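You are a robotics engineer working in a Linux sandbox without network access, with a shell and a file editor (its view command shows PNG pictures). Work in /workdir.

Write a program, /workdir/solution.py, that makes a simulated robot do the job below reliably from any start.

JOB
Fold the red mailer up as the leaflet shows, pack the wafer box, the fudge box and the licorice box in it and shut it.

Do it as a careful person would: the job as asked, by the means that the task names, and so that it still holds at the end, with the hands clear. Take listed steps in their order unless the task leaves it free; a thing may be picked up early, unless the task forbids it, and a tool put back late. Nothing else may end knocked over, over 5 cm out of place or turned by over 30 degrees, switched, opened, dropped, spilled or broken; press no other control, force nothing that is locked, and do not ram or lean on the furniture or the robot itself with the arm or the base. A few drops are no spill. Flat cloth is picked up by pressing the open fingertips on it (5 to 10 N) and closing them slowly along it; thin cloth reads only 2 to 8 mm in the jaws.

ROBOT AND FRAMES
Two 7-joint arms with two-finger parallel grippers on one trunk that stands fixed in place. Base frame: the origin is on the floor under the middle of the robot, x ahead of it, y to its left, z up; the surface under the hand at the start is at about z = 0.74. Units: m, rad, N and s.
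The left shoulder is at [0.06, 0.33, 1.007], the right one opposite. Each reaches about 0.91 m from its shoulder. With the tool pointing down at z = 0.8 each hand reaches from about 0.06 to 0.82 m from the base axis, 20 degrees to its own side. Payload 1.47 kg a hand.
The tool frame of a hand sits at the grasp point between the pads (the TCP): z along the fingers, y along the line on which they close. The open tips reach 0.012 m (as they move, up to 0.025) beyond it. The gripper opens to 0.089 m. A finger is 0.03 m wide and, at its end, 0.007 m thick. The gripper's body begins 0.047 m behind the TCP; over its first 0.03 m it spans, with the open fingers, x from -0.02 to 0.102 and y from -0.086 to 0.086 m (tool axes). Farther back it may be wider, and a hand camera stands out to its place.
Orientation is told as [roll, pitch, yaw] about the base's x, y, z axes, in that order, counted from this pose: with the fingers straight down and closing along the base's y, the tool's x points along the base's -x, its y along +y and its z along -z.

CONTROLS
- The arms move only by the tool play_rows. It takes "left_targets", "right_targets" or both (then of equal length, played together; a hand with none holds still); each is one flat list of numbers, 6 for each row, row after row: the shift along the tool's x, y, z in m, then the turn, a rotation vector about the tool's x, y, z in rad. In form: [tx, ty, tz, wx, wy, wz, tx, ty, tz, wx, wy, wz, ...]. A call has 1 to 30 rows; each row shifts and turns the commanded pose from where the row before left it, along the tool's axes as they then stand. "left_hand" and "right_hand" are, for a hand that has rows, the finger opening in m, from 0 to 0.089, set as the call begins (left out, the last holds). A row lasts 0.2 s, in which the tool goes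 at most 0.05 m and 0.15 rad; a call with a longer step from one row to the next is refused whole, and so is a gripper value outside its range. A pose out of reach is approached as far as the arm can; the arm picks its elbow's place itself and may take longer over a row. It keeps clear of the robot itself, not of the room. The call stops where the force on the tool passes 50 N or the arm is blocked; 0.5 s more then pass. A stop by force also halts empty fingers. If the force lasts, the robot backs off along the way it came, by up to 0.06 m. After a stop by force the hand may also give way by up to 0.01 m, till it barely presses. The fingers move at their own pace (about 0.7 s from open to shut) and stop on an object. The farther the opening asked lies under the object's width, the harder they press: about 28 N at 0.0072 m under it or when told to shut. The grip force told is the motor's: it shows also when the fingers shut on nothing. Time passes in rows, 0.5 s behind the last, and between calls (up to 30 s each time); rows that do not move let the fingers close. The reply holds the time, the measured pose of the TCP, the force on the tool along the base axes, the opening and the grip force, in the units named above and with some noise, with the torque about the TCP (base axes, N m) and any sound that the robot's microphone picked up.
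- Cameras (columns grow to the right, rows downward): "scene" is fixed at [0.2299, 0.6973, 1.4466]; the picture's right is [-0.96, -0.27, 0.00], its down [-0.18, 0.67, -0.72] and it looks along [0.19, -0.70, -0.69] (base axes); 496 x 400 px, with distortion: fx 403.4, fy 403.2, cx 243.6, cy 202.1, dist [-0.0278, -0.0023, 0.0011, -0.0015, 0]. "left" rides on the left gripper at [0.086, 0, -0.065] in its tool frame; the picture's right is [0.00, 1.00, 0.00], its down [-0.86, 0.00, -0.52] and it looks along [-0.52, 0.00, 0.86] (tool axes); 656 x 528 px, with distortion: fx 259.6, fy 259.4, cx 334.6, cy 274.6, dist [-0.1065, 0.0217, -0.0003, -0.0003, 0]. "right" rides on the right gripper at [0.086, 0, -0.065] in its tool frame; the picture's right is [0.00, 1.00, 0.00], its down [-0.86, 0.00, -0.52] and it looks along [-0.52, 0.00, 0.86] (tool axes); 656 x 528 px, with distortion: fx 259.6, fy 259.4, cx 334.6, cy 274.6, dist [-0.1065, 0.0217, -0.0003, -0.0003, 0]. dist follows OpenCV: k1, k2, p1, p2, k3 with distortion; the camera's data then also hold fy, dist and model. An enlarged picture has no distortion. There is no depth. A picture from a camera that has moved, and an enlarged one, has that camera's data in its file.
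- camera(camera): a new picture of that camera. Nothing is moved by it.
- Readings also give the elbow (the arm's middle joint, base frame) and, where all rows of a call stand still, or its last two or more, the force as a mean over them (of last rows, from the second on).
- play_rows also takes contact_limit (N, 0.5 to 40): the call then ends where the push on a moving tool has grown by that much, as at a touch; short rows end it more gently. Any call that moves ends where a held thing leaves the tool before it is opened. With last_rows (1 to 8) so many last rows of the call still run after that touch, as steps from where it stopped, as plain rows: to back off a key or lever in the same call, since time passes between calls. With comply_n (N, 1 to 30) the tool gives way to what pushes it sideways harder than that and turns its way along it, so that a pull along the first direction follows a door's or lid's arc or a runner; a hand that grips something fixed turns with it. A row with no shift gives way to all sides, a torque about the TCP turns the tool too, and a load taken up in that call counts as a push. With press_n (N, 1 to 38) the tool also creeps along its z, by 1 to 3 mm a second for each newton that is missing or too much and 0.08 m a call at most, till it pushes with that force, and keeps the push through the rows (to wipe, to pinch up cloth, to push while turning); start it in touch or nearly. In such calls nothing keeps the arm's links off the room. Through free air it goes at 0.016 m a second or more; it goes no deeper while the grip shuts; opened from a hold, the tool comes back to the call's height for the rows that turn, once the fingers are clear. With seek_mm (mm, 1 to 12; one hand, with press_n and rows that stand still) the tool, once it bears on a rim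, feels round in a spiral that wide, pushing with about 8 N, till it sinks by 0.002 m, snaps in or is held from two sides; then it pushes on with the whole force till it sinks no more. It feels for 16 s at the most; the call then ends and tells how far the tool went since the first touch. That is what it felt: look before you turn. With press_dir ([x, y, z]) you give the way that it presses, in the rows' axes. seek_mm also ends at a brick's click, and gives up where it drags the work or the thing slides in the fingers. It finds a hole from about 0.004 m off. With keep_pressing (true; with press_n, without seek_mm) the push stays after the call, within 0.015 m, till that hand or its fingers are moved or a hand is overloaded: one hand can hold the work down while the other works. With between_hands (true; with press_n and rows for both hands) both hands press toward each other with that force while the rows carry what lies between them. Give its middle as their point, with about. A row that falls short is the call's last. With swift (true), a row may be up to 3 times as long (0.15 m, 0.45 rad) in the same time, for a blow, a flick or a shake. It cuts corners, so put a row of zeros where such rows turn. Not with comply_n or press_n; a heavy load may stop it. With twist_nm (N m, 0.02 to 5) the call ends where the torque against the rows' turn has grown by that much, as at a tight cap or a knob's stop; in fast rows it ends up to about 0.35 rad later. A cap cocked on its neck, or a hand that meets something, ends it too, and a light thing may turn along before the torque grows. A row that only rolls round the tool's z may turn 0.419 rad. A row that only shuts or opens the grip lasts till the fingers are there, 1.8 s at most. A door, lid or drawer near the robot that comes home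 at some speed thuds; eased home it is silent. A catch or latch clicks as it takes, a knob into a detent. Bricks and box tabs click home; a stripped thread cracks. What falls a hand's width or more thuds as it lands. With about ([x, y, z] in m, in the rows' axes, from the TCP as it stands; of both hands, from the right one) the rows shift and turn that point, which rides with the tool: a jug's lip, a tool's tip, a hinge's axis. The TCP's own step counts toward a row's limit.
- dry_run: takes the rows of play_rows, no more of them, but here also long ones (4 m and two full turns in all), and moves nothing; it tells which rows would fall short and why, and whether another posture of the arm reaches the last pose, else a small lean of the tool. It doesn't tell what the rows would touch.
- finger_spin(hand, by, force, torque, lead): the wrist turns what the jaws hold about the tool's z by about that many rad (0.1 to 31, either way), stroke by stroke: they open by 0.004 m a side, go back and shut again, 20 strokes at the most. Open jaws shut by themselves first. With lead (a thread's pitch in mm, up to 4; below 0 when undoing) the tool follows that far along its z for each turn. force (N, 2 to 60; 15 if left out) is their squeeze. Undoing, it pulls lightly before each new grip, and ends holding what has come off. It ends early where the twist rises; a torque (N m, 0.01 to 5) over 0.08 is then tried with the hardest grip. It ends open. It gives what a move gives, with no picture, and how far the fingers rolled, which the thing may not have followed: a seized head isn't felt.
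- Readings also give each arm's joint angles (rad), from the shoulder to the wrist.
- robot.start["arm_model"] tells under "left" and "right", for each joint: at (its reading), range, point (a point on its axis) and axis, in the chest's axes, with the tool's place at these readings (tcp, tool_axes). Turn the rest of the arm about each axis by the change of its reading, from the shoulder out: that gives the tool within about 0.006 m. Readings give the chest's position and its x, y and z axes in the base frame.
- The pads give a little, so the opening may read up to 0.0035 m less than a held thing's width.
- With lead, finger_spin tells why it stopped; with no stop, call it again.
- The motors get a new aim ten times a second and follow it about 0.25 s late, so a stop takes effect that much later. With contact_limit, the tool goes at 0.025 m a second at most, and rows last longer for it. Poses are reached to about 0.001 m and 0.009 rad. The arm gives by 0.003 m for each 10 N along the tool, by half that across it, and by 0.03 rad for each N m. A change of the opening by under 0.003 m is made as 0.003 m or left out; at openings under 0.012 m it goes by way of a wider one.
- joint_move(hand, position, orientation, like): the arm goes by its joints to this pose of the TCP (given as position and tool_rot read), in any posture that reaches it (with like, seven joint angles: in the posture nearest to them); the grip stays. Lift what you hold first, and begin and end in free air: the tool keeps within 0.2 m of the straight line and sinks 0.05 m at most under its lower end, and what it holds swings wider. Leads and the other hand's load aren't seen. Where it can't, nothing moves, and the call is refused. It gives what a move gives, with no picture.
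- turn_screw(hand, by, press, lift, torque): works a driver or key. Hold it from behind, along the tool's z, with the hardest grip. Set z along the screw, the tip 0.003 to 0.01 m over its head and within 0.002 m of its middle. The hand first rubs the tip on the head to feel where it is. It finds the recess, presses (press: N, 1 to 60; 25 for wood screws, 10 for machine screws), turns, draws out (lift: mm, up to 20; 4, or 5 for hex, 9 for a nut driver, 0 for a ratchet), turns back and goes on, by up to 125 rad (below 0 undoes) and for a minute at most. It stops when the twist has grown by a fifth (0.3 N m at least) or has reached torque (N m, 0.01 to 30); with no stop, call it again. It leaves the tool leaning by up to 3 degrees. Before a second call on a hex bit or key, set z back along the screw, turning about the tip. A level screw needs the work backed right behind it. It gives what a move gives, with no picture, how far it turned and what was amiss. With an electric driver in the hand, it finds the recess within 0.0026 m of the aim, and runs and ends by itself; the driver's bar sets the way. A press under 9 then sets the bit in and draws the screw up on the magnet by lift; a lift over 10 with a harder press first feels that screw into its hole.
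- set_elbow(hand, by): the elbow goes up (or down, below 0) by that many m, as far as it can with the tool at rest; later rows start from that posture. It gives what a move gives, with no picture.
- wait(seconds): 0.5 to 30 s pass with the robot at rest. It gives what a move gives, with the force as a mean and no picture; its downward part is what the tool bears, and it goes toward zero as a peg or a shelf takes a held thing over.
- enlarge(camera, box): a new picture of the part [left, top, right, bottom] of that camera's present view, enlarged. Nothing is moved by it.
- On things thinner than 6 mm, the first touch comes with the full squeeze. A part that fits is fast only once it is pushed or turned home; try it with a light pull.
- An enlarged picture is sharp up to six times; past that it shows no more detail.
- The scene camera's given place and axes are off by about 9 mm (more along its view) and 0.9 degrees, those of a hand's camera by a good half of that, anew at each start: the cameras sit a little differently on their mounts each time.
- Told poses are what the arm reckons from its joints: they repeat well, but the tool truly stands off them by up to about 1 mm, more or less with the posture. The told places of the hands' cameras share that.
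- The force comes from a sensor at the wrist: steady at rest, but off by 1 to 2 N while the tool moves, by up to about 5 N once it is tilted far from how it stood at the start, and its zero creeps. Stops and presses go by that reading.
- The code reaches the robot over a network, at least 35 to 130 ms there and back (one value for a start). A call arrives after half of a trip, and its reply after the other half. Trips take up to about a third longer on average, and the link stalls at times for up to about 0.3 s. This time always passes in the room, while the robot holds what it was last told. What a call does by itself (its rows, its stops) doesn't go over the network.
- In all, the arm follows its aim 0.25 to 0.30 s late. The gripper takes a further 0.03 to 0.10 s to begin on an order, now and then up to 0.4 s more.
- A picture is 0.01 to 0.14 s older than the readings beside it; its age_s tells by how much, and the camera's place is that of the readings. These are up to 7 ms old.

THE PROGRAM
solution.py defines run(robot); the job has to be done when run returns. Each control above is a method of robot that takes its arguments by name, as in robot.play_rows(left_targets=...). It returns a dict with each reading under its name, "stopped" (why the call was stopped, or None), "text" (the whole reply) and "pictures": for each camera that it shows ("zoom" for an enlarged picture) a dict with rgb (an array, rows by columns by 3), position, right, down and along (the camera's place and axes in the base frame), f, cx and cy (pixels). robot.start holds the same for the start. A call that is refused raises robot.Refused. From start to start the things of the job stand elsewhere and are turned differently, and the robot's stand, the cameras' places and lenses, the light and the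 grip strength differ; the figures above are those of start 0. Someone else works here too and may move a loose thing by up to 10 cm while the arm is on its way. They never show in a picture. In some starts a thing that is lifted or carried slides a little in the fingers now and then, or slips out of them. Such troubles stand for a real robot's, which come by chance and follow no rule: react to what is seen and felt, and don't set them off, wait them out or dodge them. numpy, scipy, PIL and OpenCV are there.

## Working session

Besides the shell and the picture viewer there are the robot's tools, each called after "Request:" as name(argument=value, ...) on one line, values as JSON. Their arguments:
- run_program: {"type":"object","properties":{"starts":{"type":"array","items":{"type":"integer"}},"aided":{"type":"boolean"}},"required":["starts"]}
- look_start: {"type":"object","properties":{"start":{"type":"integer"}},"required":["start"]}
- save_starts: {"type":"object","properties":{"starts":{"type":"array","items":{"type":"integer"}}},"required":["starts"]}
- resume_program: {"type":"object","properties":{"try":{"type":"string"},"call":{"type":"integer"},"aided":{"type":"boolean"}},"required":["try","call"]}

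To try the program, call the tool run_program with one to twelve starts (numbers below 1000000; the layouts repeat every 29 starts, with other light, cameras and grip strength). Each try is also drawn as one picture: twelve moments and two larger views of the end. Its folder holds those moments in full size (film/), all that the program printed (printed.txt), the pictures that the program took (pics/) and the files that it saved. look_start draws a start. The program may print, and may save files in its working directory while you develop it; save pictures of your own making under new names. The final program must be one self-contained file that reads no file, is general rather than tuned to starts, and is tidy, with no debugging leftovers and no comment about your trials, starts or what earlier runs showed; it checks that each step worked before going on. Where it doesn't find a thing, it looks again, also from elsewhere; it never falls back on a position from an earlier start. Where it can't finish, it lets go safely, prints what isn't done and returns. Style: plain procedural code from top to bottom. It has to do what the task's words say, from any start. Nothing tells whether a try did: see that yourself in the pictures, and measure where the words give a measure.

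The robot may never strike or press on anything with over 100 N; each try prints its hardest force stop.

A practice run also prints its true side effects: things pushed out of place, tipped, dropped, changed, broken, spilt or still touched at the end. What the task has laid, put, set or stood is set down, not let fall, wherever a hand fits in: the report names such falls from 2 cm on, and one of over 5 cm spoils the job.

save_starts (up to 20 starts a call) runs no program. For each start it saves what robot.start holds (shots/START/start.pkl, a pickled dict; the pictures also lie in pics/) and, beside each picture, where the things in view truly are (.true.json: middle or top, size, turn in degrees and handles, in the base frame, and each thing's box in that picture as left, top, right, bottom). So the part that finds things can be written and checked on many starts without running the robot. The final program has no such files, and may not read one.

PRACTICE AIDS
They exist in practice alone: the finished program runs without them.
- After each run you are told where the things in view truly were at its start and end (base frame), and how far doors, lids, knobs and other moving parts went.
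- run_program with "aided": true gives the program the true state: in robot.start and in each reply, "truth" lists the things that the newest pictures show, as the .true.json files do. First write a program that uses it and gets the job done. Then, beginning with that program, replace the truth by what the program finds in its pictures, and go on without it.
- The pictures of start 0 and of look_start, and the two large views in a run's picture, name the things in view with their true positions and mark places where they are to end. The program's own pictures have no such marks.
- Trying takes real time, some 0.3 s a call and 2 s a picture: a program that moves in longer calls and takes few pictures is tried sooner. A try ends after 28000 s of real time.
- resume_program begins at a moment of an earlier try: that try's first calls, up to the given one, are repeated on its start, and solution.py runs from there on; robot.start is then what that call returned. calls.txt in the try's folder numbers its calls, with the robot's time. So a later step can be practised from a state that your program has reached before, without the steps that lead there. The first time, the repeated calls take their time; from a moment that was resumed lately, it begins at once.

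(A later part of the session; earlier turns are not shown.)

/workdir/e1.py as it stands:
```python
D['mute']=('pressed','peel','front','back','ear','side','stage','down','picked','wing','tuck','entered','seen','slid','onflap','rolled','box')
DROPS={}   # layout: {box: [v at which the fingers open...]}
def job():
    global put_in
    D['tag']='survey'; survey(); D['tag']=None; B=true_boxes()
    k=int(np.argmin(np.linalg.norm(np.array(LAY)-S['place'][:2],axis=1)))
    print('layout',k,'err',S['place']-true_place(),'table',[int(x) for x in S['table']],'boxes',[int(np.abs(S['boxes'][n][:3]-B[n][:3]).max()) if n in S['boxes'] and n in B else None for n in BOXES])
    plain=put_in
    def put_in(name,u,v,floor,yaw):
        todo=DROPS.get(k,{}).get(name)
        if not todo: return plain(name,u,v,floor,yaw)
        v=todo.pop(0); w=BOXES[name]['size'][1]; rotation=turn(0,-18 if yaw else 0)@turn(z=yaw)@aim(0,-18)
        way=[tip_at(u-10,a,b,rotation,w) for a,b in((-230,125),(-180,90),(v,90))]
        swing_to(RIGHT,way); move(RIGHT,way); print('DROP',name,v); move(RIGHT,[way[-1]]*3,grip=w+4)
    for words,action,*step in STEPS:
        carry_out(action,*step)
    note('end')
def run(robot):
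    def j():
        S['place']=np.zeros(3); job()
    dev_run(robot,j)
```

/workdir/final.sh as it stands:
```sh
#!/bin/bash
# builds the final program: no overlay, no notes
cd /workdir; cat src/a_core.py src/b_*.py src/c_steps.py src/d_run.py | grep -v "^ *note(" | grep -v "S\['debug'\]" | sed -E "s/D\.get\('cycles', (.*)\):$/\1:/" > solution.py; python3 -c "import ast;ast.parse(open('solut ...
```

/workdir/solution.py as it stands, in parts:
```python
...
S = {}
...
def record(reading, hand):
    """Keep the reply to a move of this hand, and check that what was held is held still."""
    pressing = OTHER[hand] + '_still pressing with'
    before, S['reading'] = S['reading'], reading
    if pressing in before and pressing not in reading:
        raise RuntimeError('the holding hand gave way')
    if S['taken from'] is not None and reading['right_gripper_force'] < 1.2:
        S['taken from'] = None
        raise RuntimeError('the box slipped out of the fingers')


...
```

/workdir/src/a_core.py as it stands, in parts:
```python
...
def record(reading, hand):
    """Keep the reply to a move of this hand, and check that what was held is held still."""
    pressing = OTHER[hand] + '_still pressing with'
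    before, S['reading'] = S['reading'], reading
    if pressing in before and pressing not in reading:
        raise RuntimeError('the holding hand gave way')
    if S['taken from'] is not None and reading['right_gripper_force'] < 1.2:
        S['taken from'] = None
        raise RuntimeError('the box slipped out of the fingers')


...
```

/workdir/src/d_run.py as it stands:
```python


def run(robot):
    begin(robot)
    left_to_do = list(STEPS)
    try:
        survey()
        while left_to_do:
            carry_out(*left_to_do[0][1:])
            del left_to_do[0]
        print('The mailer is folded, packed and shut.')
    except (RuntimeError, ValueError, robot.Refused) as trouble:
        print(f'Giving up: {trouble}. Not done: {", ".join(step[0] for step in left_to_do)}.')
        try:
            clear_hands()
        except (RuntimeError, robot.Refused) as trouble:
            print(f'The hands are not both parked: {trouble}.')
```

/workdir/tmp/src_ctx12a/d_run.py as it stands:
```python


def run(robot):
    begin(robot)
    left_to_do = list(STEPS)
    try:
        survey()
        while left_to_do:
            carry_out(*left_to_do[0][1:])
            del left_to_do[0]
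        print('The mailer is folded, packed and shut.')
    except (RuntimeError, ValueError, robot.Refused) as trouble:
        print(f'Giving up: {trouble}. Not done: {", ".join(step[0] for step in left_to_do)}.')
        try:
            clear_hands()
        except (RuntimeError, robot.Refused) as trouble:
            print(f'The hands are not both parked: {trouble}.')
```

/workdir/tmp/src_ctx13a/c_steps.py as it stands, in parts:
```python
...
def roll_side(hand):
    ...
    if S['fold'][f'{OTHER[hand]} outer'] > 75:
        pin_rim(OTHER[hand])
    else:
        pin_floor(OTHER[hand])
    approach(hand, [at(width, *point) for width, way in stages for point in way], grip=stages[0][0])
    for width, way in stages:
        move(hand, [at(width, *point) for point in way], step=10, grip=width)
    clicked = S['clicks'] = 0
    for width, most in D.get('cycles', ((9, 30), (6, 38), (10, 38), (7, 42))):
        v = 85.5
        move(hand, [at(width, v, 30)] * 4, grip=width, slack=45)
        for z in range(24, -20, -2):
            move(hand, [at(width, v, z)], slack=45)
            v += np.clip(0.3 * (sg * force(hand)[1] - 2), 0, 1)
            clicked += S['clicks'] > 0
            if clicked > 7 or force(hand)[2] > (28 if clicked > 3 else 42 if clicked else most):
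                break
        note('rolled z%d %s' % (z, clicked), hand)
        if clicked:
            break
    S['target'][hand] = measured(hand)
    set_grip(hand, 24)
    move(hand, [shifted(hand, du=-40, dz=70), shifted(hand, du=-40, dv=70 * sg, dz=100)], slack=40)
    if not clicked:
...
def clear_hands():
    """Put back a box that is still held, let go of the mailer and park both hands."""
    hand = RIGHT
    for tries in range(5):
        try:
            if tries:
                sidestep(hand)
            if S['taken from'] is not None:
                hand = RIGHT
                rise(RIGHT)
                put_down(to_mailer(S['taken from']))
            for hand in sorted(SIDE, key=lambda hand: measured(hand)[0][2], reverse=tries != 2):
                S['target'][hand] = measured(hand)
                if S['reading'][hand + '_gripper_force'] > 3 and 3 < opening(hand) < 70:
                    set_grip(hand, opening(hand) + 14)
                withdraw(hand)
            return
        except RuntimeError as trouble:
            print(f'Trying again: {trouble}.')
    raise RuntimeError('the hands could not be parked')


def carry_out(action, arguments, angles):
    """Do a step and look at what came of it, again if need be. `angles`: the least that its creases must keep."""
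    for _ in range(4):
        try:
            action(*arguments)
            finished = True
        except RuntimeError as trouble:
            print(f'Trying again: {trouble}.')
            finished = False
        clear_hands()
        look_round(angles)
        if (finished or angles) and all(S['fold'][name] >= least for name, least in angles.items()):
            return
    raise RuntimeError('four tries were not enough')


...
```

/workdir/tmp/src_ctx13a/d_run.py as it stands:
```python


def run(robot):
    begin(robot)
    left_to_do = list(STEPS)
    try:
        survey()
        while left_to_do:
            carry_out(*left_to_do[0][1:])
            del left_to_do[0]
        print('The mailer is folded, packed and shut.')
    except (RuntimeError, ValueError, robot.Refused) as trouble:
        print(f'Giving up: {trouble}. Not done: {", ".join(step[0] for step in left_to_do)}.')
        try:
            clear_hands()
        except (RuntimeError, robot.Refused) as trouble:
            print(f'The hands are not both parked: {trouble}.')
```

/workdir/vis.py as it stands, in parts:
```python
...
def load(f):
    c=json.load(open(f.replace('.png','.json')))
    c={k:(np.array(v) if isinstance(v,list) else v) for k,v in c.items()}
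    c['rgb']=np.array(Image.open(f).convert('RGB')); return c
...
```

```bash
cd /workdir; ls runs/102_start556/pics | tail -42 | tr '\n' ' '; for s in 556 649; do echo; echo == $s; awk '{c=substr($4,1,1); if($4=="wait")c="\nW["$1"]"; if($4=="set_elbow")c="E"; printf "%s",c} END{print ""}' runs/102_start$s/calls.txt; done
```

```text
692_scene.json 692_scene.png 693_left.json 693_left.png 709_scene.json 709_scene.png 710_left.json 710_left.png 711_right.json 711_right.png 714_scene.json 714_scene.png 715_left.json 715_left.png 716_right.json 716_right.png 723_scene.json 723_scene.png 724_left.json 724_left.png 742_scene.json 742_scene.png 743_left.json 743_left.png 744_right.json 744_right.png 747_scene.json 747_scene.png 748_left.json 748_left.png 749_right.json 749_right.png 756_scene.json 756_scene.png 757_left.json 757_left.png 780_scene.json 780_scene.png 781_left.json 781_left.png 782_right.json 782_right.png 
== 556
EEpjjjjjjccjccjccjccpjjcjcjcjcpjcccpjcccpppppppcccpjppjcccpppppjccppppppppccppppppppp
W[86]ppjppjpcccpjcccpppppppcccpjppjcccpppppjccppppppppccpppppppccppppppp
W[154]ppjppjpcccpjcccpppppjccpppp
W[182]ppjppppjpcccpjcccpppppjccppppppp
W[215]ppjjjjjccppppppp
W[232]ppccpjppjpcccpjcccpppppjccppppppp
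W[266]ppjccppppppp
W[279]ppccpjppjpcccpjcccpppppjccppppppppccpppppppccppppppppp
W[334]ppjppjpcccpjcccpppppjccppppppppccppppppppp
W[377]ppEEpEEpEEpjjjjjppjpcccpjcccpppppjccppppppppppppppppppppppjppjpcccpjcccpppppjccpppppppppppppppppppjppppjpcccpjjjjjcjpcpcppppjjjjjcccpppppppjcpjpcccpjjjjjcjpcpcppppjjjjjcccpppppppjcpjpcccpjcjpcpcppppjcccpppppppEEpEEpEEpEEpEEpjjjjjcpjpcccpjcccpppppjccppppppp
W[634]ppjppppjpcccpjcccpppppjccppppppppjppppjpcccpjcccpppppjccppppppp
W[698]ppjppppjpcccpjcccpppppjccpppppppppppp
W[736]ppjppppjpccc

== 649
pjjjjjjccjccjccjccpjjcjcjcjcpjcccpjcccppppppppcccpjppjcccpppppjccppppppppccppppppppp
W[85]ppjppjpcccpjcccpppppppcccpjppjcccpppppjccppppppppccpppppppccppppppp
W[153]ppjjjjjppjpcccpjcccpppppjccpppp
W[185]ppjppppjpcccpjcccpppppjccppppppp
W[218]ppjjjjjccpppppppjppjpcccpjcccpppppjccppppppp
W[263]ppccpjppjpcccpjcccpppppjccppppppp
W[297]ppjccppppppp
W[310]ppccpjppjpcccpjcccpppppjccppppppppccpppppppccppppppppp
W[365]ppjppjpcccpjcccpppppjccppppppppccpppppppccppppppppp
W[417]ppjppjpcccpjcccpppppjccppppppppppppppppppppjppjpcccpjcccpppppjccppppppppppppppppppppjppppjpcccpjcjjjjjpcpcppppjjjjjcccpppppppjcpjpcccpjcjpcpcppppjjjjjcccpppppppjcpjpcccpjcjpcpcppppjpjpcccpjcpjcjpcpcppppjcccppppppEEpEEpEEpEEpEEpEEpjjjjjcpjpcccpjcccpppppjccppppppp
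W[680]ppjppppjpcccpjcccpppppjccppppppppjppppjpcccpjcccpppppjccppppppp
W[744]ppjppppjpcccpjcccpppppjccpppppppppppp
W[782]ppjppppjpccc
```

```bash
cd /workdir && cat > tmp/fin.py <<'E'
# for each try: the view into the mailer after the last box, and the last view
import sys,glob,json,numpy as np,cv2
from PIL import Image
def crop(f):
    im=np.array(Image.open(f).convert('RGB')); r,g,b=im.astype(float).transpose(2,0,1)
    m=(((r-g)/(r+g+12)>0.29)&((g-b)/(g+b+12)<0.22)).astype(np.uint8); m=cv2.morphologyEx(m,cv2.MORPH_CLOSE,np.ones((9,9)))
    n,l,st,c=cv2.connectedComponentsWithStats(m); k=1+np.argmax(st[1:,4]/(1+np.hypot(c[1:,0]-330,c[1:,1]-280)/40)**2)
    x,y,w,h=st[k,:4]; s=int(max(w,h)*1.15); return cv2.resize(cv2.getRectSubPix(im,(s,s),(x+w/2,y+h/2)),(256,256),interpolation=cv2.INTER_CUBIC)
tiles=[]
for d in sys.argv[2:]:
    L=[l.split() for l in open(d+'/calls.txt')]; cams=[i for i,l in enumerate(L) if l[3]=='camera']
    P=sorted(glob.glob(d+'/pics/*.png'),key=lambda f:int(f.split('/')[-1].split('_')[0])); P=P[-len(cams):]
    single=[k for k,i in enumerate(cams) if L[i-1][3]!='camera' and (i+1>=len(L) or L[i+1][3]!='camera')]
    a=crop(P[single[-1]]); b=crop([p for p in P if p.endswith('left.png')][-1])
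    cv2.putText(a,d.split('start')[1],(4,20),0,0.7,(255,255,0),2); tiles.append(np.vstack([a,b]))
while len(tiles)%5: tiles.append(0*tiles[0])
Image.fromarray(np.vstack([np.hstack(tiles[k:k+5]) for k in range(0,len(tiles),5)])).save(sys.argv[1])
E
python tmp/fin.py tmp/fin_v2.png runs/101_start* runs/102_start*
```

```text
(no output)
```

View /workdir/tmp/fin_v2.png

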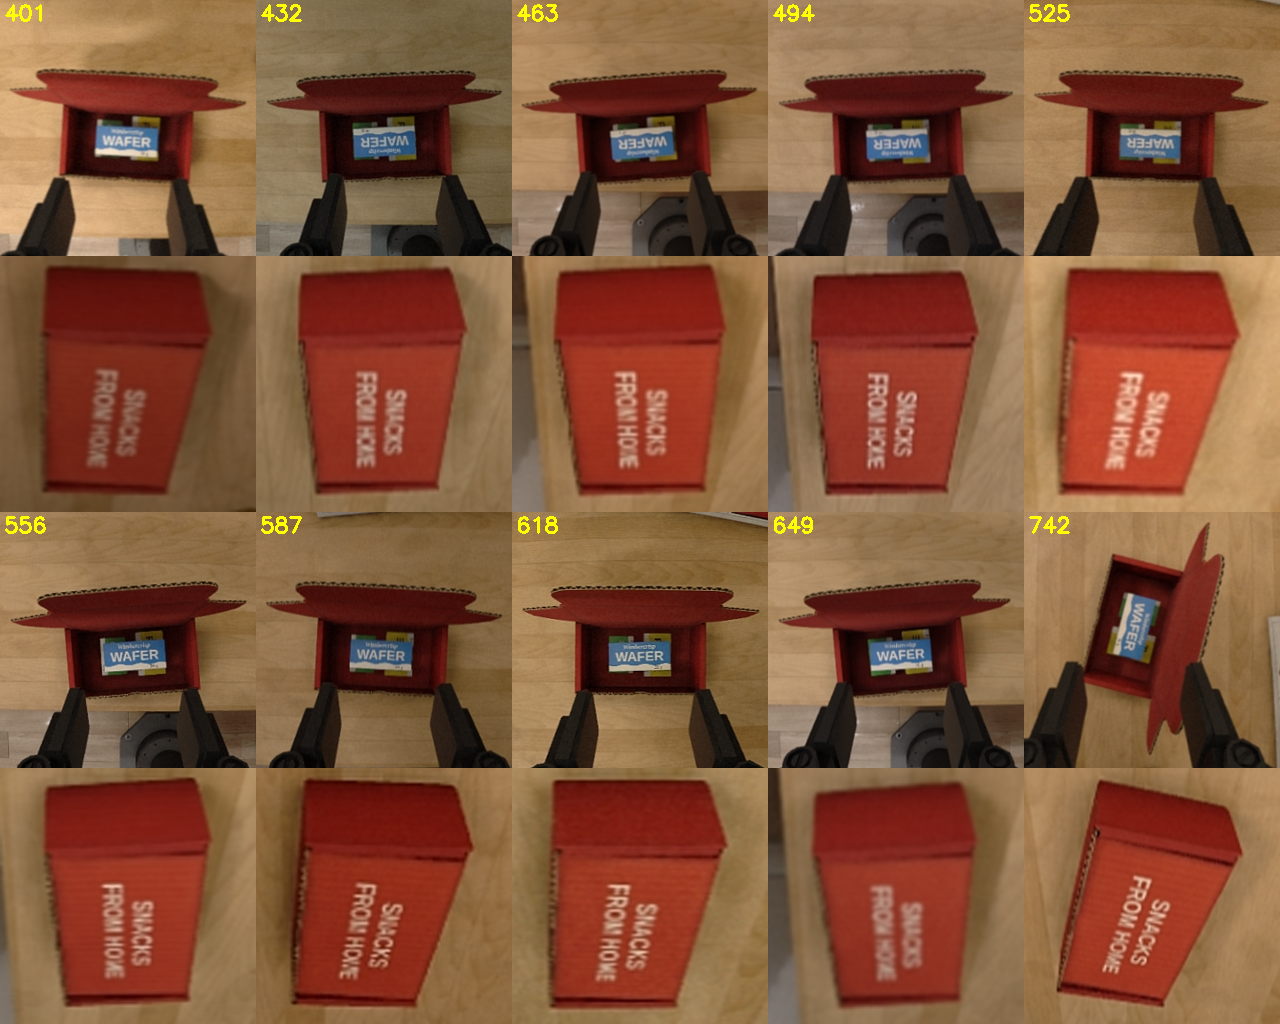

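```bash
cd /workdir && cat > tmp/dt.py <<'E'
import sys
d,a,b=sys.argv[1],int(sys.argv[2]),int(sys.argv[3]); L=[l.split() for l in open(f'runs/{d}/calls.txt')]
print(d,' '.join('%s%s:%.1f'%(L[i][3][0],L[i][0],float(L[i][1])-float(L[i-1][1])) for i in range(a-1,b)))
E
python tmp/dt.py 101_start494 130 155; python tmp/dt.py 101_start401 100 125;echo; python tmp/dt.py 101_start525 414 492; echo; python tmp/dt.py 102_start556 412 490; echo; python tmp/dt.py 101_start401 392 470; echo;  python tmp/dt.py 101_start525 180 232; python tmp/dt.py 102_start556 86 186
```

```text
101_start494 c130:0.2 c131:0.1 p132:1.3 j133:4.0 p134:1.7 p135:0.8 j136:5.3 c137:0.2 c138:0.1 c139:0.1 p140:2.0 p141:1.0 p142:1.9 p143:2.3 p144:0.8 j145:4.8 c146:0.2 c147:0.1 p148:1.8 p149:1.4 p150:1.8 p151:0.9 p152:2.6 p153:1.1 p154:6.1 p155:1.3
101_start401 c100:0.1 c101:0.1 p102:1.8 p103:1.0 p104:1.5 p105:2.2 p106:0.8 j107:4.8 c108:0.1 c109:0.0 p110:2.6 p111:1.1 p112:1.7 p113:0.8 p114:2.5 p115:1.0 p116:6.3 p117:1.2 c118:0.0 c119:0.1 p120:1.9 p121:1.8 p122:0.9 p123:2.5 p124:1.0 p125:6.4

101_start525 j414:1.9 j415:1.5 j416:1.6 j417:1.5 j418:1.5 c419:0.0 c420:0.1 p421:2.3 p422:6.0 p423:1.0 p424:1.1 p425:0.8 p426:0.9 p427:1.9 p428:0.8 p429:0.8 p430:0.8 p431:0.8 p432:1.5 p433:0.8 p434:0.8 p435:0.8 p436:1.4 p437:0.8 p438:0.7 p439:0.8 p440:0.8 p441:0.8 p442:2.9 p443:1.5 p444:2.2 j445:1.9 j446:1.5 j447:1.7 j448:1.7 j449:1.7 p450:1.8 p451:2.6 j452:4.6 p453:1.9 c454:0.1 c455:0.1 c456:0.1 p457:2.0 j458:3.2 c459:0.1 c460:0.0 c461:0.1 p462:3.0 p463:0.9 p464:1.5 p465:2.2 p466:0.7 j467:2.6 c468:0.1 c469:0.0 p470:2.4 p471:6.0 p472:0.9 p473:1.1 p474:1.0 p475:1.4 p476:0.8 p477:0.8 p478:0.8 p479:0.7 p480:0.8 p481:0.8 p482:1.4 p483:0.8 p484:0.8 p485:0.8 p486:2.5 p487:1.8 p488:2.7 j489:3.1 p490:2.0 p491:6.2 p492:1.2

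102_start556 c412:0.1 c413:0.1 p414:2.5 p415:6.0 p416:1.9 p417:1.0 p418:1.1 p419:1.4 p420:1.1 p421:0.8 p422:0.9 p423:1.1 p424:1.3 p425:0.8 p426:0.9 p427:0.8 p428:0.9 p429:0.9 p430:0.8 p431:0.9 p432:0.8 p433:3.8 p434:1.6 p435:2.2 j436:2.0 p437:1.8 p438:2.7 j439:4.6 p440:2.1 c441:0.1 c442:0.1 c443:0.1 p444:1.7 j445:3.3 c446:0.1 c447:0.1 c448:0.1 p449:2.6 p450:1.1 p451:1.8 p452:2.3 p453:0.9 j454:3.4 c455:0.1 c456:0.1 p457:2.4 p458:6.1 p459:1.1 p460:1.6 p461:1.0 p462:1.5 p463:1.0 p464:0.9 p465:0.8 p466:0.9 p467:0.8 p468:1.6 p469:0.8 p470:0.9 p471:0.8 p472:0.9 p473:2.5 p474:1.9 p475:2.1 j476:2.7 p477:1.8 p478:1.9 p479:1.0 p480:2.0 j481:2.4 p482:1.9 c483:0.1 c484:0.1 c485:0.1 p486:1.9 j487:2.2 j488:1.6 j489:1.7 j490:1.6

101_start401 j392:1.8 j393:1.5 j394:1.5 j395:1.5 j396:1.4 c397:0.1 c398:0.1 p399:2.2 p400:6.8 p401:1.1 p402:1.0 p403:1.7 p404:1.4 p405:1.3 p406:1.3 p407:0.8 p408:1.0 p409:0.8 p410:0.7 p411:0.8 p412:0.8 p413:0.8 p414:1.0 p415:0.8 p416:0.8 p417:0.8 p418:0.7 p419:0.8 p420:3.2 p421:1.8 p422:2.0 j423:1.8 j424:1.5 j425:1.4 j426:1.5 j427:1.5 p428:1.8 p429:2.6 j430:4.6 p431:1.9 c432:0.1 c433:0.1 c434:0.0 p435:1.6 j436:3.0 c437:0.0 c438:0.1 c439:0.1 p440:2.5 p441:1.1 p442:1.9 p443:2.1 p444:0.8 j445:2.4 c446:0.1 c447:0.0 p448:3.0 p449:6.0 p450:1.0 p451:1.5 p452:1.1 p453:1.9 p454:0.8 p455:0.8 p456:1.4 p457:0.7 p458:0.8 p459:0.8 p460:0.8 p461:0.7 p462:0.8 p463:0.8 p464:2.4 p465:2.6 p466:1.9 j467:2.4 p468:1.8 p469:2.2 p470:1.0

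101_start525 w180:15.5 p181:3.0 p182:1.2 j183:5.2 p184:2.1 p185:6.2 p186:1.1 p187:2.4 j188:2.2 p189:1.7 c190:0.1 c191:0.1 c192:0.0 p193:2.4 j194:4.1 c195:0.1 c196:0.0 c197:0.1 p198:3.1 p199:1.0 p200:1.7 p201:2.1 p202:3.0 p203:0.9 p204:2.6 c205:0.1 c206:0.1 c207:0.0 p208:1.6 j209:3.8 p210:1.6 p211:0.8 j212:4.8 c213:0.0 c214:0.1 c215:0.0 p216:3.2 p217:1.0 p218:1.7 p219:2.2 p220:0.9 j221:5.0 c222:0.1 c223:0.0 p224:3.2 p225:1.0 p226:4.2 p227:1.0 p228:0.9 p229:1.0 p230:1.0 w231:3.6 p232:4.0
102_start556 w86:15.6 p87:3.6 p88:0.8 j89:2.4 p90:2.0 p91:1.7 j92:2.4 p93:2.3 c94:0.1 c95:0.1 c96:0.1 p97:1.5 j98:3.9 c99:0.1 c100:0.1 c101:0.1 p102:1.9 p103:1.1 p104:1.6 p105:2.3 p106:3.6 p107:0.9 p108:1.8 c109:0.1 c110:0.1 c111:0.2 p112:1.2 j113:4.0 p114:1.6 p115:0.9 j116:5.2 c117:0.1 c118:0.1 c119:0.1 p120:1.8 p121:1.1 p122:1.9 p123:2.3 p124:0.8 j125:4.9 c126:0.1 c127:0.1 p128:2.5 p129:1.3 p130:1.8 p131:0.9 p132:2.7 p133:1.0 p134:6.5 p135:1.0 c136:0.1 c137:0.2 p138:2.0 p139:1.8 p140:1.7 p141:2.6 p142:1.0 p143:6.5 p144:1.0 c145:0.1 c146:0.1 p147:1.9 p148:1.8 p149:0.8 p150:3.0 p151:1.0 p152:6.5 p153:3.6 w154:3.6 p155:1.7 p156:0.8 j157:5.5 p158:2.0 p159:2.1 j160:5.1 p161:2.1 c162:0.1 c163:0.1 c164:0.1 p165:1.5 j166:2.9 c167:0.1 c168:0.1 c169:0.1 p170:2.2 p171:1.1 p172:1.7 p173:2.2 p174:0.9 j175:5.1 c176:0.1 c177:0.1 p178:1.6 p179:6.6 p180:3.7 p181:4.0 w182:15.6 p183:3.1 p184:1.2 j185:5.1 p186:2.1
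```

```bash
cd /workdir && python3 - <<'E'
s=open('tmp/final_v2.py').read()
old="    before, S['reading'] = S['reading'], reading\n"
new=old+'''    if pressing in before and pressing not in reading or 'N' in str(reading['stopped']) and '50' in str(reading['stopped']):
        import traceback
        print('STOP', reading['t'], hand, [f.name for f in traceback.extract_stack()][-7:-1], S['place'].round(0))
        for r in (before, reading):
            print('  ', {k: np.round(v, 3).tolist() for k, v in r.items() if k.endswith(('_ft_force', 't_position', 'pressing with'))})
        print('  ', [l[:220] for l in reading['text'].split('\\n') if not l.startswith(('left_', 'right_', 'chest', 't:'))])
'''
assert old in s; open('solution.py','w').write(s.replace(old,new))
E
```

```text
(no output)
```

Request:
run_program(starts=[494,556], aided=true)

```text
start 494: the program ran to its end; ended at 1285 s after 743 calls; force stops 0; side effects: none; picture: runs/103_start494/film.png
truly, at the start (base frame, m): red mailer middle [0.559, 0.109, 0.741], turned -39.0 degrees; wafer box middle [0.673, -0.379, 0.758], turned -134.0 degrees; red mailer inside top [0.562, 0.112, 0.743], turned -39.0 degrees; fudge box middle [0.607, -0.325, 0.759], turned -129.0 degrees; licorice box middle [0.541, -0.271, 0.758], turned -124.0 degrees; red mailer left front ear middle [0.421, 0.117, 0.741], turned to -0.0 degrees (shut 90.0, open 0.0); red mailer front wall middle [0.508, 0.045, 0.741], turned to 0.0 degrees (shut 90.0, open 0.0); red mailer left outer wall middle [0.462, 0.188, 0.741], turned to -0.0 degrees (shut 90.0, open 0.0); red mailer left wall top middle [0.435, 0.21, 0.741], turned to -0.0 degrees (shut 90.0, open 0.0); treat board middle [0.607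, -0.325, 0.744], turned -129.0 degrees; red mailer left back ear middle [0.523, 0.244, 0.741], turned to 0.0 degrees (shut 90.0, open 0.0); red mailer back wall middle [0.612, 0.174, 0.741], turned to -0.0 degrees (shut 90.0, open 0.0); red mailer left inner wall middle [0.409, 0.231, 0.741], turned to -0.0 degrees (shut 90.0, open 0.0); red mailer right front ear middle [0.596, -0.025, 0.741], turned to -0.0 degrees (shut 90.0, open 0.0); red mailer right outer wall middle [0.657, 0.031, 0.741], turned to -0.0 degrees (shut 90.0, open 0.0); red mailer left lid wing middle [0.581, 0.303, 0.741], turned to 0.0 degrees (shut 90.0, open 0.0)
truly, at the end (base frame, m): red mailer left wall top middle [0.476, 0.259, 0.805], turned to 89.9 degrees (shut 90.0, open 0.0); red mailer left outer wall middle [0.476, 0.263, 0.773], turned to 89.6 degrees (shut 90.0, open 0.0); red mailer left lid wing middle [0.479, 0.249, 0.779], turned to 95.2 degrees (shut 90.0, open 0.0); red mailer left inner wall middle [0.477, 0.256, 0.774], turned to 89.5 degrees (shut 90.0, open 0.0); red mailer right wall top middle [0.49, 0.079, 0.804], turned to 90.5 degrees (shut 90.0, open 0.0); red mailer right outer wall middle [0.49, 0.076, 0.773], turned to 89.6 degrees (shut 90.0, open 0.0); red mailer right inner wall middle [0.489, 0.083, 0.774], turned to 88.8 degrees (shut 90.0, open 0.0); red mailer right lid wing middle [0.49, 0.09, 0.779], turned to 95.6 degrees (shut 90.0, open 0.0); red mailer lid middle [0.483, 0.169, 0.802], turned to 91.4 degrees (shut 90.0, open 0.0); red mailer front wall middle [0.431, 0.166, 0.773], turned to 89.3 degrees (shut 90.0, open 0.0); treat board middle [0.607, -0.325, 0.744], turned -129.0 degrees; red mailer back wall middle [0.534, 0.173, 0.773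], turned to 91.1 degrees (shut 90.0, open 0.0)
truly, parts that move: red mailer left front ear turns from 90 (shut) to 0 (open) degrees: -0 at the start, -32.2 to 166.7 on the way, 89.4 at the end; red mailer front wall turns from 90 (shut) to 0 (open) degrees: 0 at the start, 0 to 148 on the way, 89.3 at the end; red mailer left outer wall turns from 90 (shut) to 0 (open) degrees: -0 at the start, -0 to 90.6 on the way, 89.6 at the end; red mailer left wall top turns from 90 (shut) to 0 (open) degrees: -0 at the start, -0.2 to 90.8 on the way, 89.9 at the end; red mailer left back ear turns from 90 (shut) to 0 (open) degrees: 0 at the start, -20.3 to 172 on the way, 89.4 at the end; red mailer back wall turns from 90 (shut) to 0 (open) degrees: -0 at the start, -0 to 145.1 on the way, 91.1 at the end; red mailer left inner wall turns from 90 (shut) to 0 (open) degrees: -0 at the start, -0 to 140.2 on the way, 89.5 at the end; red mailer right front ear turns from 90 (shut) to 0 (open) degrees: -0 at the start, -32.2 to 164.5 on the way, 90.2 at the end
The mailer is folded, packed and shut.

start 556: the program ran to its end; ended at 1327 s after 757 calls; force stops 0; side effects: none; picture: runs/103_start556/film.png
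truly, at the start (base frame, m): red mailer middle [0.539, 0.146, 0.741], turned -116.0 degrees; wafer box middle [0.745, -0.31, 0.758], turned -143.0 degrees; red mailer inside top [0.542, 0.144, 0.743], turned -116.0 degrees; fudge box middle [0.689, -0.246, 0.759], turned -138.0 degrees; licorice box middle [0.632, -0.183, 0.758], turned -133.0 degrees; red mailer right inner wall middle [0.454, -0.028, 0.741], turned to -0.0 degrees (shut 90.0, open 0.0); treat board middle [0.689, -0.246, 0.744], turned -138.0 degrees; red mailer right front ear middle [0.416, 0.08, 0.741], turned to -0.0 degrees (shut 90.0, open 0.0); red mailer right wall top middle [0.469, 0.002, 0.741], turned to -0.0 degrees (shut 90.0, open 0.0); red mailer front wall middle [0.464, 0.182, 0.741], turned to 0.0 degrees (shut 90.0, open 0.0); red mailer right back ear middle [0.563, 0.009, 0.741], turned to 0.0 degrees (shut 90.0, open 0.0); red mailer right outer wall middle [0.484, 0.033, 0.741], turned to -0.0 degrees (shut 90.0, open 0.0); red mailer right lid wing middle [0.64, -0.021, 0.741], turned to 0.0 degrees (shut 90.0, open 0.0); red mailer left front ear middle [0.514, 0.283, 0.741], turned to -0.0 degrees (shut 90.0, open 0.0); red mailer back wall middle [0.613, 0.109, 0.741], turned to -0.0 degrees (shut 90.0, open 0.0); red mailer left outer wall middle [0.593, 0.258, 0.741], turned to -0.0 degrees (shut 90.0, open 0.0)
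truly, at the end (base frame, m): red mailer left wall top middle [0.486, 0.255, 0.804], turned to 90.9 degrees (shut 90.0, open 0.0); red mailer right wall top middle [0.5, 0.075, 0.805], turned to 83.6 degrees (shut 90.0, open 0.0); red mailer left outer wall middle [0.486, 0.258, 0.773], turned to 89.6 degrees (shut 90.0, open 0.0); red mailer left lid wing middle [0.488, 0.246, 0.779], turned to 93.1 degrees (shut 90.0, open 0.0); red mailer left inner wall middle [0.486, 0.251, 0.774], turned to 88.5 degrees (shut 90.0, open 0.0); red mailer right outer wall middle [0.501, 0.072, 0.773], turned to 89.6 degrees (shut 90.0, open 0.0); red mailer right inner wall middle [0.5, 0.079, 0.775], turned to 95.7 degrees (shut 90.0, open 0.0); red mailer lid middle [0.494, 0.165, 0.802], turned to 91.4 degrees (shut 90.0, open 0.0); red mailer front wall middle [0.441, 0.161, 0.773], turned to 89.3 degrees (shut 90.0, open 0.0); red mailer back wall middle [0.544, 0.169, 0.773], turned to 91.1 degrees (shut 90.0, open 0.0); treat board middle [0.689, -0.246, 0.744], turned -138.0 degrees
truly, parts that move: red mailer right inner wall turns from 90 (shut) to 0 (open) degrees: -0 at the start, -0 to 139.2 on the way, 95.7 at the end; red mailer right front ear turns from 90 (shut) to 0 (open) degrees: -0 at the start, -29.6 to 167.1 on the way, 91.1 at the end; red mailer right wall top turns from 90 (shut) to 0 (open) degrees: -0 at the start, -0.2 to 87.9 on the way, 83.6 at the end; red mailer front wall turns from 90 (shut) to 0 (open) degrees: 0 at the start, 0 to 147.4 on the way, 89.3 at the end; red mailer right back ear turns from 90 (shut) to 0 (open) degrees: 0 at the start, -20.1 to 172 on the way, 89.4 at the end; red mailer right outer wall turns from 90 (shut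) to 0 (open) degrees: -0 at the start, -0 to 90.8 on the way, 89.6 at the end; red mailer right lid wing turns from 90 (shut) to 0 (open) degrees: 0 at the start, -1.5 to 163.2 on the way, 92.4 at the end; red mailer left front ear turns from 90 (shut) to 0 (open) degrees: -0 at the start, -29.6 to 170.6 on the way, 89.4 at the end
The mailer is folded, packed and shut.
```

```bash
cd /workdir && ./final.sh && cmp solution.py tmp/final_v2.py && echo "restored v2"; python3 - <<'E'
import glob,pickle,numpy as np
np.set_printoptions(precision=1,suppress=True)
for f in sorted(glob.glob('runs/*/log.pkl')):
    if int(f.split('/')[1][:3])<88: continue
    try: L=pickle.load(open(f,'rb'))
    except Exception as e: continue
    last=None
    for i,(n,k,r,_,tag) in enumerate(L):
        if 'left_position' not in r: continue
        s=r.get('stopped')
        h='left' if 'left_targets' in k or k.get('hand')=='left' else 'right'; o='right' if h=='left' else 'left'
        gave=last is not None and o+'_still pressing with' in last and o+'_still pressing with' not in r and n!='wait'
        if gave or s and 'contact_limit' not in k and 'left the tool' not in s:
            print(f.split('/')[1],i+1,n,h,'GAVE' if gave else '',str(s)[:90],'press_n',k.get('press_n'),'F',np.array(r[h+'_ft_force']),'holder',np.array(last[o+'_ft_force']),np.array(r[o+'_ft_force']))
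        last=r
E
```

```text
1306 solution.py
restored v2
088_start29 152 joint_move left GAVE stopped (right hand): the arm was blocked (forearm on the other arm); the commanded pose i press_n None F [ 3.3  3.3 -0.2] holder [ 2.6 -1.2 25.1] [-0.6 -4.3  9.3]
094_start50 220 play_rows right GAVE stopped in row 8 (right hand): the arm was blocked (forearm on something outside); the com press_n None F [-1.7 -1.4 -0.5] holder [-2.8  2.4 28.4] [-0.6  0.4  2. ]
094_start50 221 play_rows right  stopped in row 2 (right hand): the arm was blocked (forearm on something outside); the com press_n None F [-1.8 -1.5 -0.6] holder [-0.6  0.4  2. ] [0.2 0.1 0.1]
094_start50 222 play_rows right  stopped in row 2 (right hand): the arm was blocked (forearm on something outside); the com press_n None F [-1.7 -1.6 -0.8] holder [0.2 0.1 0.1] [0.3 0.2 0.2]
097_start116 568 joint_move right  stopped (right hand): the arm was blocked; the commanded pose is now the measured one press_n None F [0.3 0.  1.2] holder [-0.2 -0.5  0.8] [-0.2 -0.3  0.7]
097_start116 569 joint_move right  stopped (right hand): the arm was blocked; the commanded pose is now the measured one press_n None F [0.4 0.1 1.3] holder [-0.2 -0.3  0.7] [ 0.1 -0.8  0.9]
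097_start116 570 joint_move right  stopped (right hand): the arm was blocked; the commanded pose is now the measured one press_n None F [ 0.2 -0.1  1.3] holder [ 0.1 -0.8  0.9] [-0.1 -0.5  0.5]
097_start116 571 joint_move right  stopped (right hand): the arm was blocked (forearm on something outside); the commanded po press_n None F [0.3 0.1 1.2] holder [-0.1 -0.5  0.5] [-0.3 -0.5  0.6]
097_start116 572 joint_move right  stopped (right hand): the arm was blocked; the commanded pose is now the measured one press_n None F [0.2 0.1 1.2] holder [-0.3 -0.5  0.6] [-0.2 -0.3  0.7]
097_start116 573 joint_move right  stopped (right hand): the arm was blocked; the commanded pose is now the measured one press_n None F [0.1 0.2 0.8] holder [-0.2 -0.3  0.7] [-0.1 -0.4  0.7]
097_start116 574 joint_move right  stopped (right hand): the arm was blocked; the commanded pose is now the measured one press_n None F [ 0.2 -0.1  1.1] holder [-0.1 -0.4  0.7] [-0.2 -0.3  0.4]
097_start116 615 joint_move right  stopped (right hand): the arm was blocked; the commanded pose is now the measured one press_n None F [ 0.4 -0.3  1.2] holder [-0.3 -0.4  0.2] [-0.4 -0.8  0.3]
097_start116 616 joint_move right  stopped (right hand): the arm was blocked (forearm on something outside); the commanded po press_n None F [ 0.4 -0.4  0.9] holder [-0.4 -0.8  0.3] [-0.3 -0.2  0. ]
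097_start116 617 joint_move right  stopped (right hand): the arm was blocked (forearm on something outside); the commanded po press_n None F [ 0.2 -0.1  1.2] holder [-0.3 -0.2  0. ] [-0.4 -0.5  0.4]
097_start116 618 joint_move right  stopped (right hand): the arm was blocked (forearm on something outside); the commanded po press_n None F [ 0.3 -0.2  1.1] holder [-0.4 -0.5  0.4] [-0.1 -0.4  0.1]
097_start116 619 joint_move right  stopped (right hand): the arm was blocked; the commanded pose is now the measured one press_n None F [ 0.3 -0.2  1.1] holder [-0.1 -0.4  0.1] [ 0.  -0.5  0.6]
097_start116 620 joint_move right  stopped (right hand): the arm was blocked; the commanded pose is now the measured one press_n None F [ 0.2 -0.2  1.2] holder [ 0.  -0.5  0.6] [ 0.  -0.7  0.2]
097_start116 621 joint_move right  stopped (right hand): the arm was blocked; the commanded pose is now the measured one press_n None F [ 0.3 -0.1  1.2] holder [ 0.  -0.7  0.2] [ 0.1 -0.7  0.3]
097_start116 622 joint_move right  stopped (right hand): the arm was blocked; the commanded pose is now the measured one press_n None F [ 0.3 -0.1  1.1] holder [ 0.1 -0.7  0.3] [-0.1 -0.8  0.3]
097_start116 623 joint_move right  stopped (right hand): the arm was blocked; the commanded pose is now the measured one press_n None F [ 0.3 -0.1  1. ] holder [-0.1 -0.8  0.3] [-0.3 -0.5  0.4]
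097_start116 624 joint_move right  stopped (right hand): the arm was blocked; the commanded pose is now the measured one press_n None F [ 0.3 -0.1  1. ] holder [-0.3 -0.5  0.4] [-0.3 -0.6  0.5]
097_start116 625 joint_move right  stopped (right hand): the arm was blocked; the commanded pose is now the measured one press_n None F [ 0.4 -0.1  1.2] holder [-0.3 -0.6  0.5] [ 0.  -0.7  0.4]
097_start116 626 play_rows right  stopped in row 3 (right hand): the arm was blocked; the commanded pose is now the measured press_n None F [0.3 0.  1.1] holder [ 0.  -0.7  0.4] [-0.2 -0.7  0.5]
097_start116 627 play_rows right  stopped in row 4 (right hand): the arm was blocked; the commanded pose is now the measured press_n None F [ 0.2 -0.2  1.1] holder [-0.2 -0.7  0.5] [-0.1 -0.5  0.1]
097_start116 628 play_rows right  stopped in row 3 (right hand): the arm was blocked; the commanded pose is now the measured press_n None F [0.2 0.1 1.3] holder [-0.1 -0.5  0.1] [ 0.1 -0.6  0.2]
098_start162 409 play_rows right GAVE stopped in row 18 (right hand): the arm was blocked (forearm on something outside); the co press_n None F [-0.6 -0.5  3.6] holder [-1.8  6.  27.9] [-1.4  1.5  3.6]
098_start162 410 play_rows right  stopped in row 2 (right hand): the arm was blocked; the commanded pose is now the measured press_n None F [-0.5 -1.   3.3] holder [-1.4  1.5  3.6] [0.2 0.9 1.5]
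098_start162 411 play_rows right  stopped in row 2 (right hand): the arm was blocked; the commanded pose is now the measured press_n None F [-0.2 -0.9  3.7] holder [0.2 0.9 1.5] [0.5 0.5 0.4]
098_start162 415 play_rows right  stopped in row 4 (right hand): the arm was blocked (hand on something outside); the comman press_n None F [-0.5 -0.3  3.8] holder [0.6 0.2 0. ] [0.4 0.1 0.1]
098_start162 416 play_rows right  stopped in row 3 (right hand): the arm was blocked (hand on something outside); the comman press_n None F [-0.7 -0.1  3.7] holder [0.4 0.1 0.1] [0.3 0.1 0. ]
098_start79 243 play_rows right GAVE stopped in row 10 (right hand): the arm was blocked (forearm on something outside); the co press_n None F [-1.9  0.1  1.5] holder [-3.7  3.  26.5] [-2.6  2.   4.4]
098_start79 244 play_rows right  stopped in row 2 (right hand): the arm was blocked; the commanded pose is now the measured press_n None F [-1.6  0.3  1.4] holder [-2.6  2.   4.4] [-0.8  0.5  1.3]
098_start79 245 play_rows right  stopped in row 2 (right hand): the arm was blocked; the commanded pose is now the measured press_n None F [-1.6  0.3  1.5] holder [-0.8  0.5  1.3] [-1.   0.7  1.2]
098_start79 249 play_rows right  stopped in row 2 (right hand): the arm was blocked; the commanded pose is now the measured press_n None F [-1.6  0.2  1.6] holder [-0.7  0.1 -0.1] [-0.9  0.5  0. ]
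098_start79 250 play_rows right  stopped in row 3 (right hand): the arm was blocked; the commanded pose is now the measured press_n None F [-1.7  0.4  1.6] holder [-0.9  0.5  0. ] [-0.7  0.2  0. ]
098_start79 251 play_rows right  stopped in row 3 (right hand): the arm was blocked; the commanded pose is now the measured press_n None F [-1.8  0.4  1.5] holder [-0.7  0.2  0. ] [-0.9  0.2  0.1]
```

```bash
cd /workdir && python3 - <<'E'
import glob,pickle,numpy as np
np.set_printoptions(precision=0,suppress=True,linewidth=200)
for f in sorted(glob.glob('runs/*/log.pkl')):
    if int(f.split('/')[1][:3])<94: continue
    L=pickle.load(open(f,'rb')); tag=''; best={}
    for i,(n,k,r,_,t) in enumerate(L):
        if t and t.startswith('approach:') and not t.endswith(':pin'): tag=t[9:]
        if 'left_position' not in r: continue
        for h in('left','right'):
            F=np.linalg.norm(r[h+'_ft_force']); key=tag[:10]+'/'+h[0]+('H' if h+'_still pressing with' in r else '')
            if F>best.get(key,(0,))[0]: best[key]=(F,i+1)
    print(f.split('/')[1],' '.join('%s=%.0f@%d'%(k,*v) for k,v in best.items() if v[0]>35))
E
python3 - <<'E'
import pickle,numpy as np
L=pickle.load(open('/workdir/runs/100_start162/log.pkl','rb'))
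print([l for l in L[460][2]['text'].split('\n') if 'press' in l])
E
```

```text
094_start40 
094_start44 roll_side/r=39@423
094_start45 
094_start48 roll_side/r=39@426 roll_side/l=38@471
094_start49 
094_start50 roll_side/l=37@476
095_start51 roll_side/r=37@420
095_start52 
095_start53 
095_start54 
095_start55 roll_side/r=39@409
095_start56 
095_start57 
097_start116 roll_side/l=45@511
097_start162 
098_start116 
098_start162 
098_start79 
100_start116 roll_side/l=45@492
100_start162 
100_start79 
['left_still pressing with: 26']
```

```bash
cd /workdir && python3 - <<'E'
import glob,pickle,numpy as np
for f in sorted(glob.glob('runs/*/log.pkl')):
    if int(f.split('/')[1][:3])<97: continue
    L=pickle.load(open(f,'rb'))
    for i,(n,k,r,_,t) in enumerate(L):
        if 'click' in r.get('text',''):
            h='left' if 'left_targets' in k else 'right'; out=[]
            for j in range(i-3,i+9):
                n2,k2,r2=L[j][:3]
                if j>i and (h+'_hand' in k2 or n2!='play_rows'): break
                if h+'_ft_force' not in r2: continue
                T={x['name']:x for x in r2.get('truth',[])}; top=T.get(f'red mailer {h} wall top',{}).get('now',-1)
                out.append('%s%.0f(%.0f)'%('*'*(j==i),np.linalg.norm(r2[h+'_ft_force']),top))
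            print(f.split('/')[1],h[0],' '.join(out))
E
```

```text
097_start116 r 13(60) 15(70) 15(79) *19(82) 3(86) 24(90) 27(90) 28(91)
097_start116 l 21(69) 27(70) 5(69) *29(92) 32(94) 39(95) 45(95)
097_start162 r 13(60) 16(66) 17(75) *3(81) 21(82) 23(84) 26(86) 29(87)
098_start116 r 19(69) 21(69) 4(69) *25(87) 28(88) 31(90) 34(92)
098_start116 l 9(58) 13(59) 15(66) *18(81) 22(85) 4(88) 30(92) 33(94)
100_start116 r 17(69) 20(69) 4(69) *24(87) 26(88) 28(90) 31(91)
100_start116 l 26(70) 30(70) 5(69) *36(94) 39(95) 45(95)
100_start162 r 21(61) 23(64) 24(71) *2(90) 3(91) 25(91) 28(91) 31(91) 33(92)
100_start162 l 8(58) 13(59) 16(62) *19(80) 21(82) 26(87) 3(91) 30(94)
100_start79 r 12(60) 15(68) 15(79) *19(81) 4(86) 24(88) 28(89) 30(92)
100_start79 l 9(59) 14(61) 17(72) *21(81) 6(87) 28(89) 30(91) 34(94)
```

```bash
cd /workdir && python3 - <<'E'
def sub(p,old,new):
    s=open(p).read(); assert s.count(old)==1,(p,old,s.count(old)); open(p,'w').write(s.replace(old,new))
C='src/c_steps.py'
sub(C,"(28 if clicked > 3 else 42 if clicked else most)","(33 if clicked > 2 else 39 if clicked else most)")
sub(C,"(10, 38), (7, 42))","(10, 38), (7, 40))")
sub(C,"def carry_out(action, arguments, angles):","def carry_out(words, action, arguments, angles):")
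sub(C,'''            print(f'Trying again: {trouble}.')
            finished = False''','''            print(f'Trouble while trying to {words}: {trouble}.')
            finished = False''')
sub(C,'''            print(f'Trying again: {trouble}.')
    raise RuntimeError('the hands could not be parked')''','''            print(f'Trouble while parking the hands: {trouble}.')
    raise RuntimeError('the hands could not be parked')''')
sub('src/d_run.py',"carry_out(*left_to_do[0][1:])","carry_out(*left_to_do[0])")
sub('src/a_core.py',"raise RuntimeError('the holding hand gave way')","""raise RuntimeError(f'the hold on the mailer was lost ({reading["stopped"] or "it gave way"})')""")
sub('e1.py',"carry_out(action,*step)","carry_out(words,action,*step)")
print([29*(35+i)+l for i,l in enumerate([0,2,4,6,8,10,12,13,14,15,16,18,19,20,21,22,23,25,27])])
E
./final.sh && cp solution.py tmp/final_v3.py && diff tmp/final_v2.py solution.py
```

```text
[1015, 1046, 1077, 1108, 1139, 1170, 1201, 1231, 1261, 1291, 1321, 1352, 1382, 1412, 1442, 1472, 1502, 1533, 1564]
1306 solution.py
197c197
<         raise RuntimeError('the holding hand gave way')
---
>         raise RuntimeError(f'the hold on the mailer was lost ({reading["stopped"] or "it gave way"})')
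1019c1019
<     for width, most in ((9, 30), (6, 38), (10, 38), (7, 42)):
---
>     for width, most in ((9, 30), (6, 38), (10, 38), (7, 40)):
1026c1026
<             if clicked > 7 or force(hand)[2] > (28 if clicked > 3 else 42 if clicked else most):
---
>             if clicked > 7 or force(hand)[2] > (33 if clicked > 2 else 39 if clicked else most):
1249c1249
<             print(f'Trying again: {trouble}.')
---
>             print(f'Trouble while parking the hands: {trouble}.')
1253c1253
< def carry_out(action, arguments, angles):
---
> def carry_out(words, action, arguments, angles):
1260c1260
<             print(f'Trying again: {trouble}.')
---
>             print(f'Trouble while trying to {words}: {trouble}.')
1298c1298
<             carry_out(*left_to_do[0][1:])
---
>             carry_out(*left_to_do[0])
```

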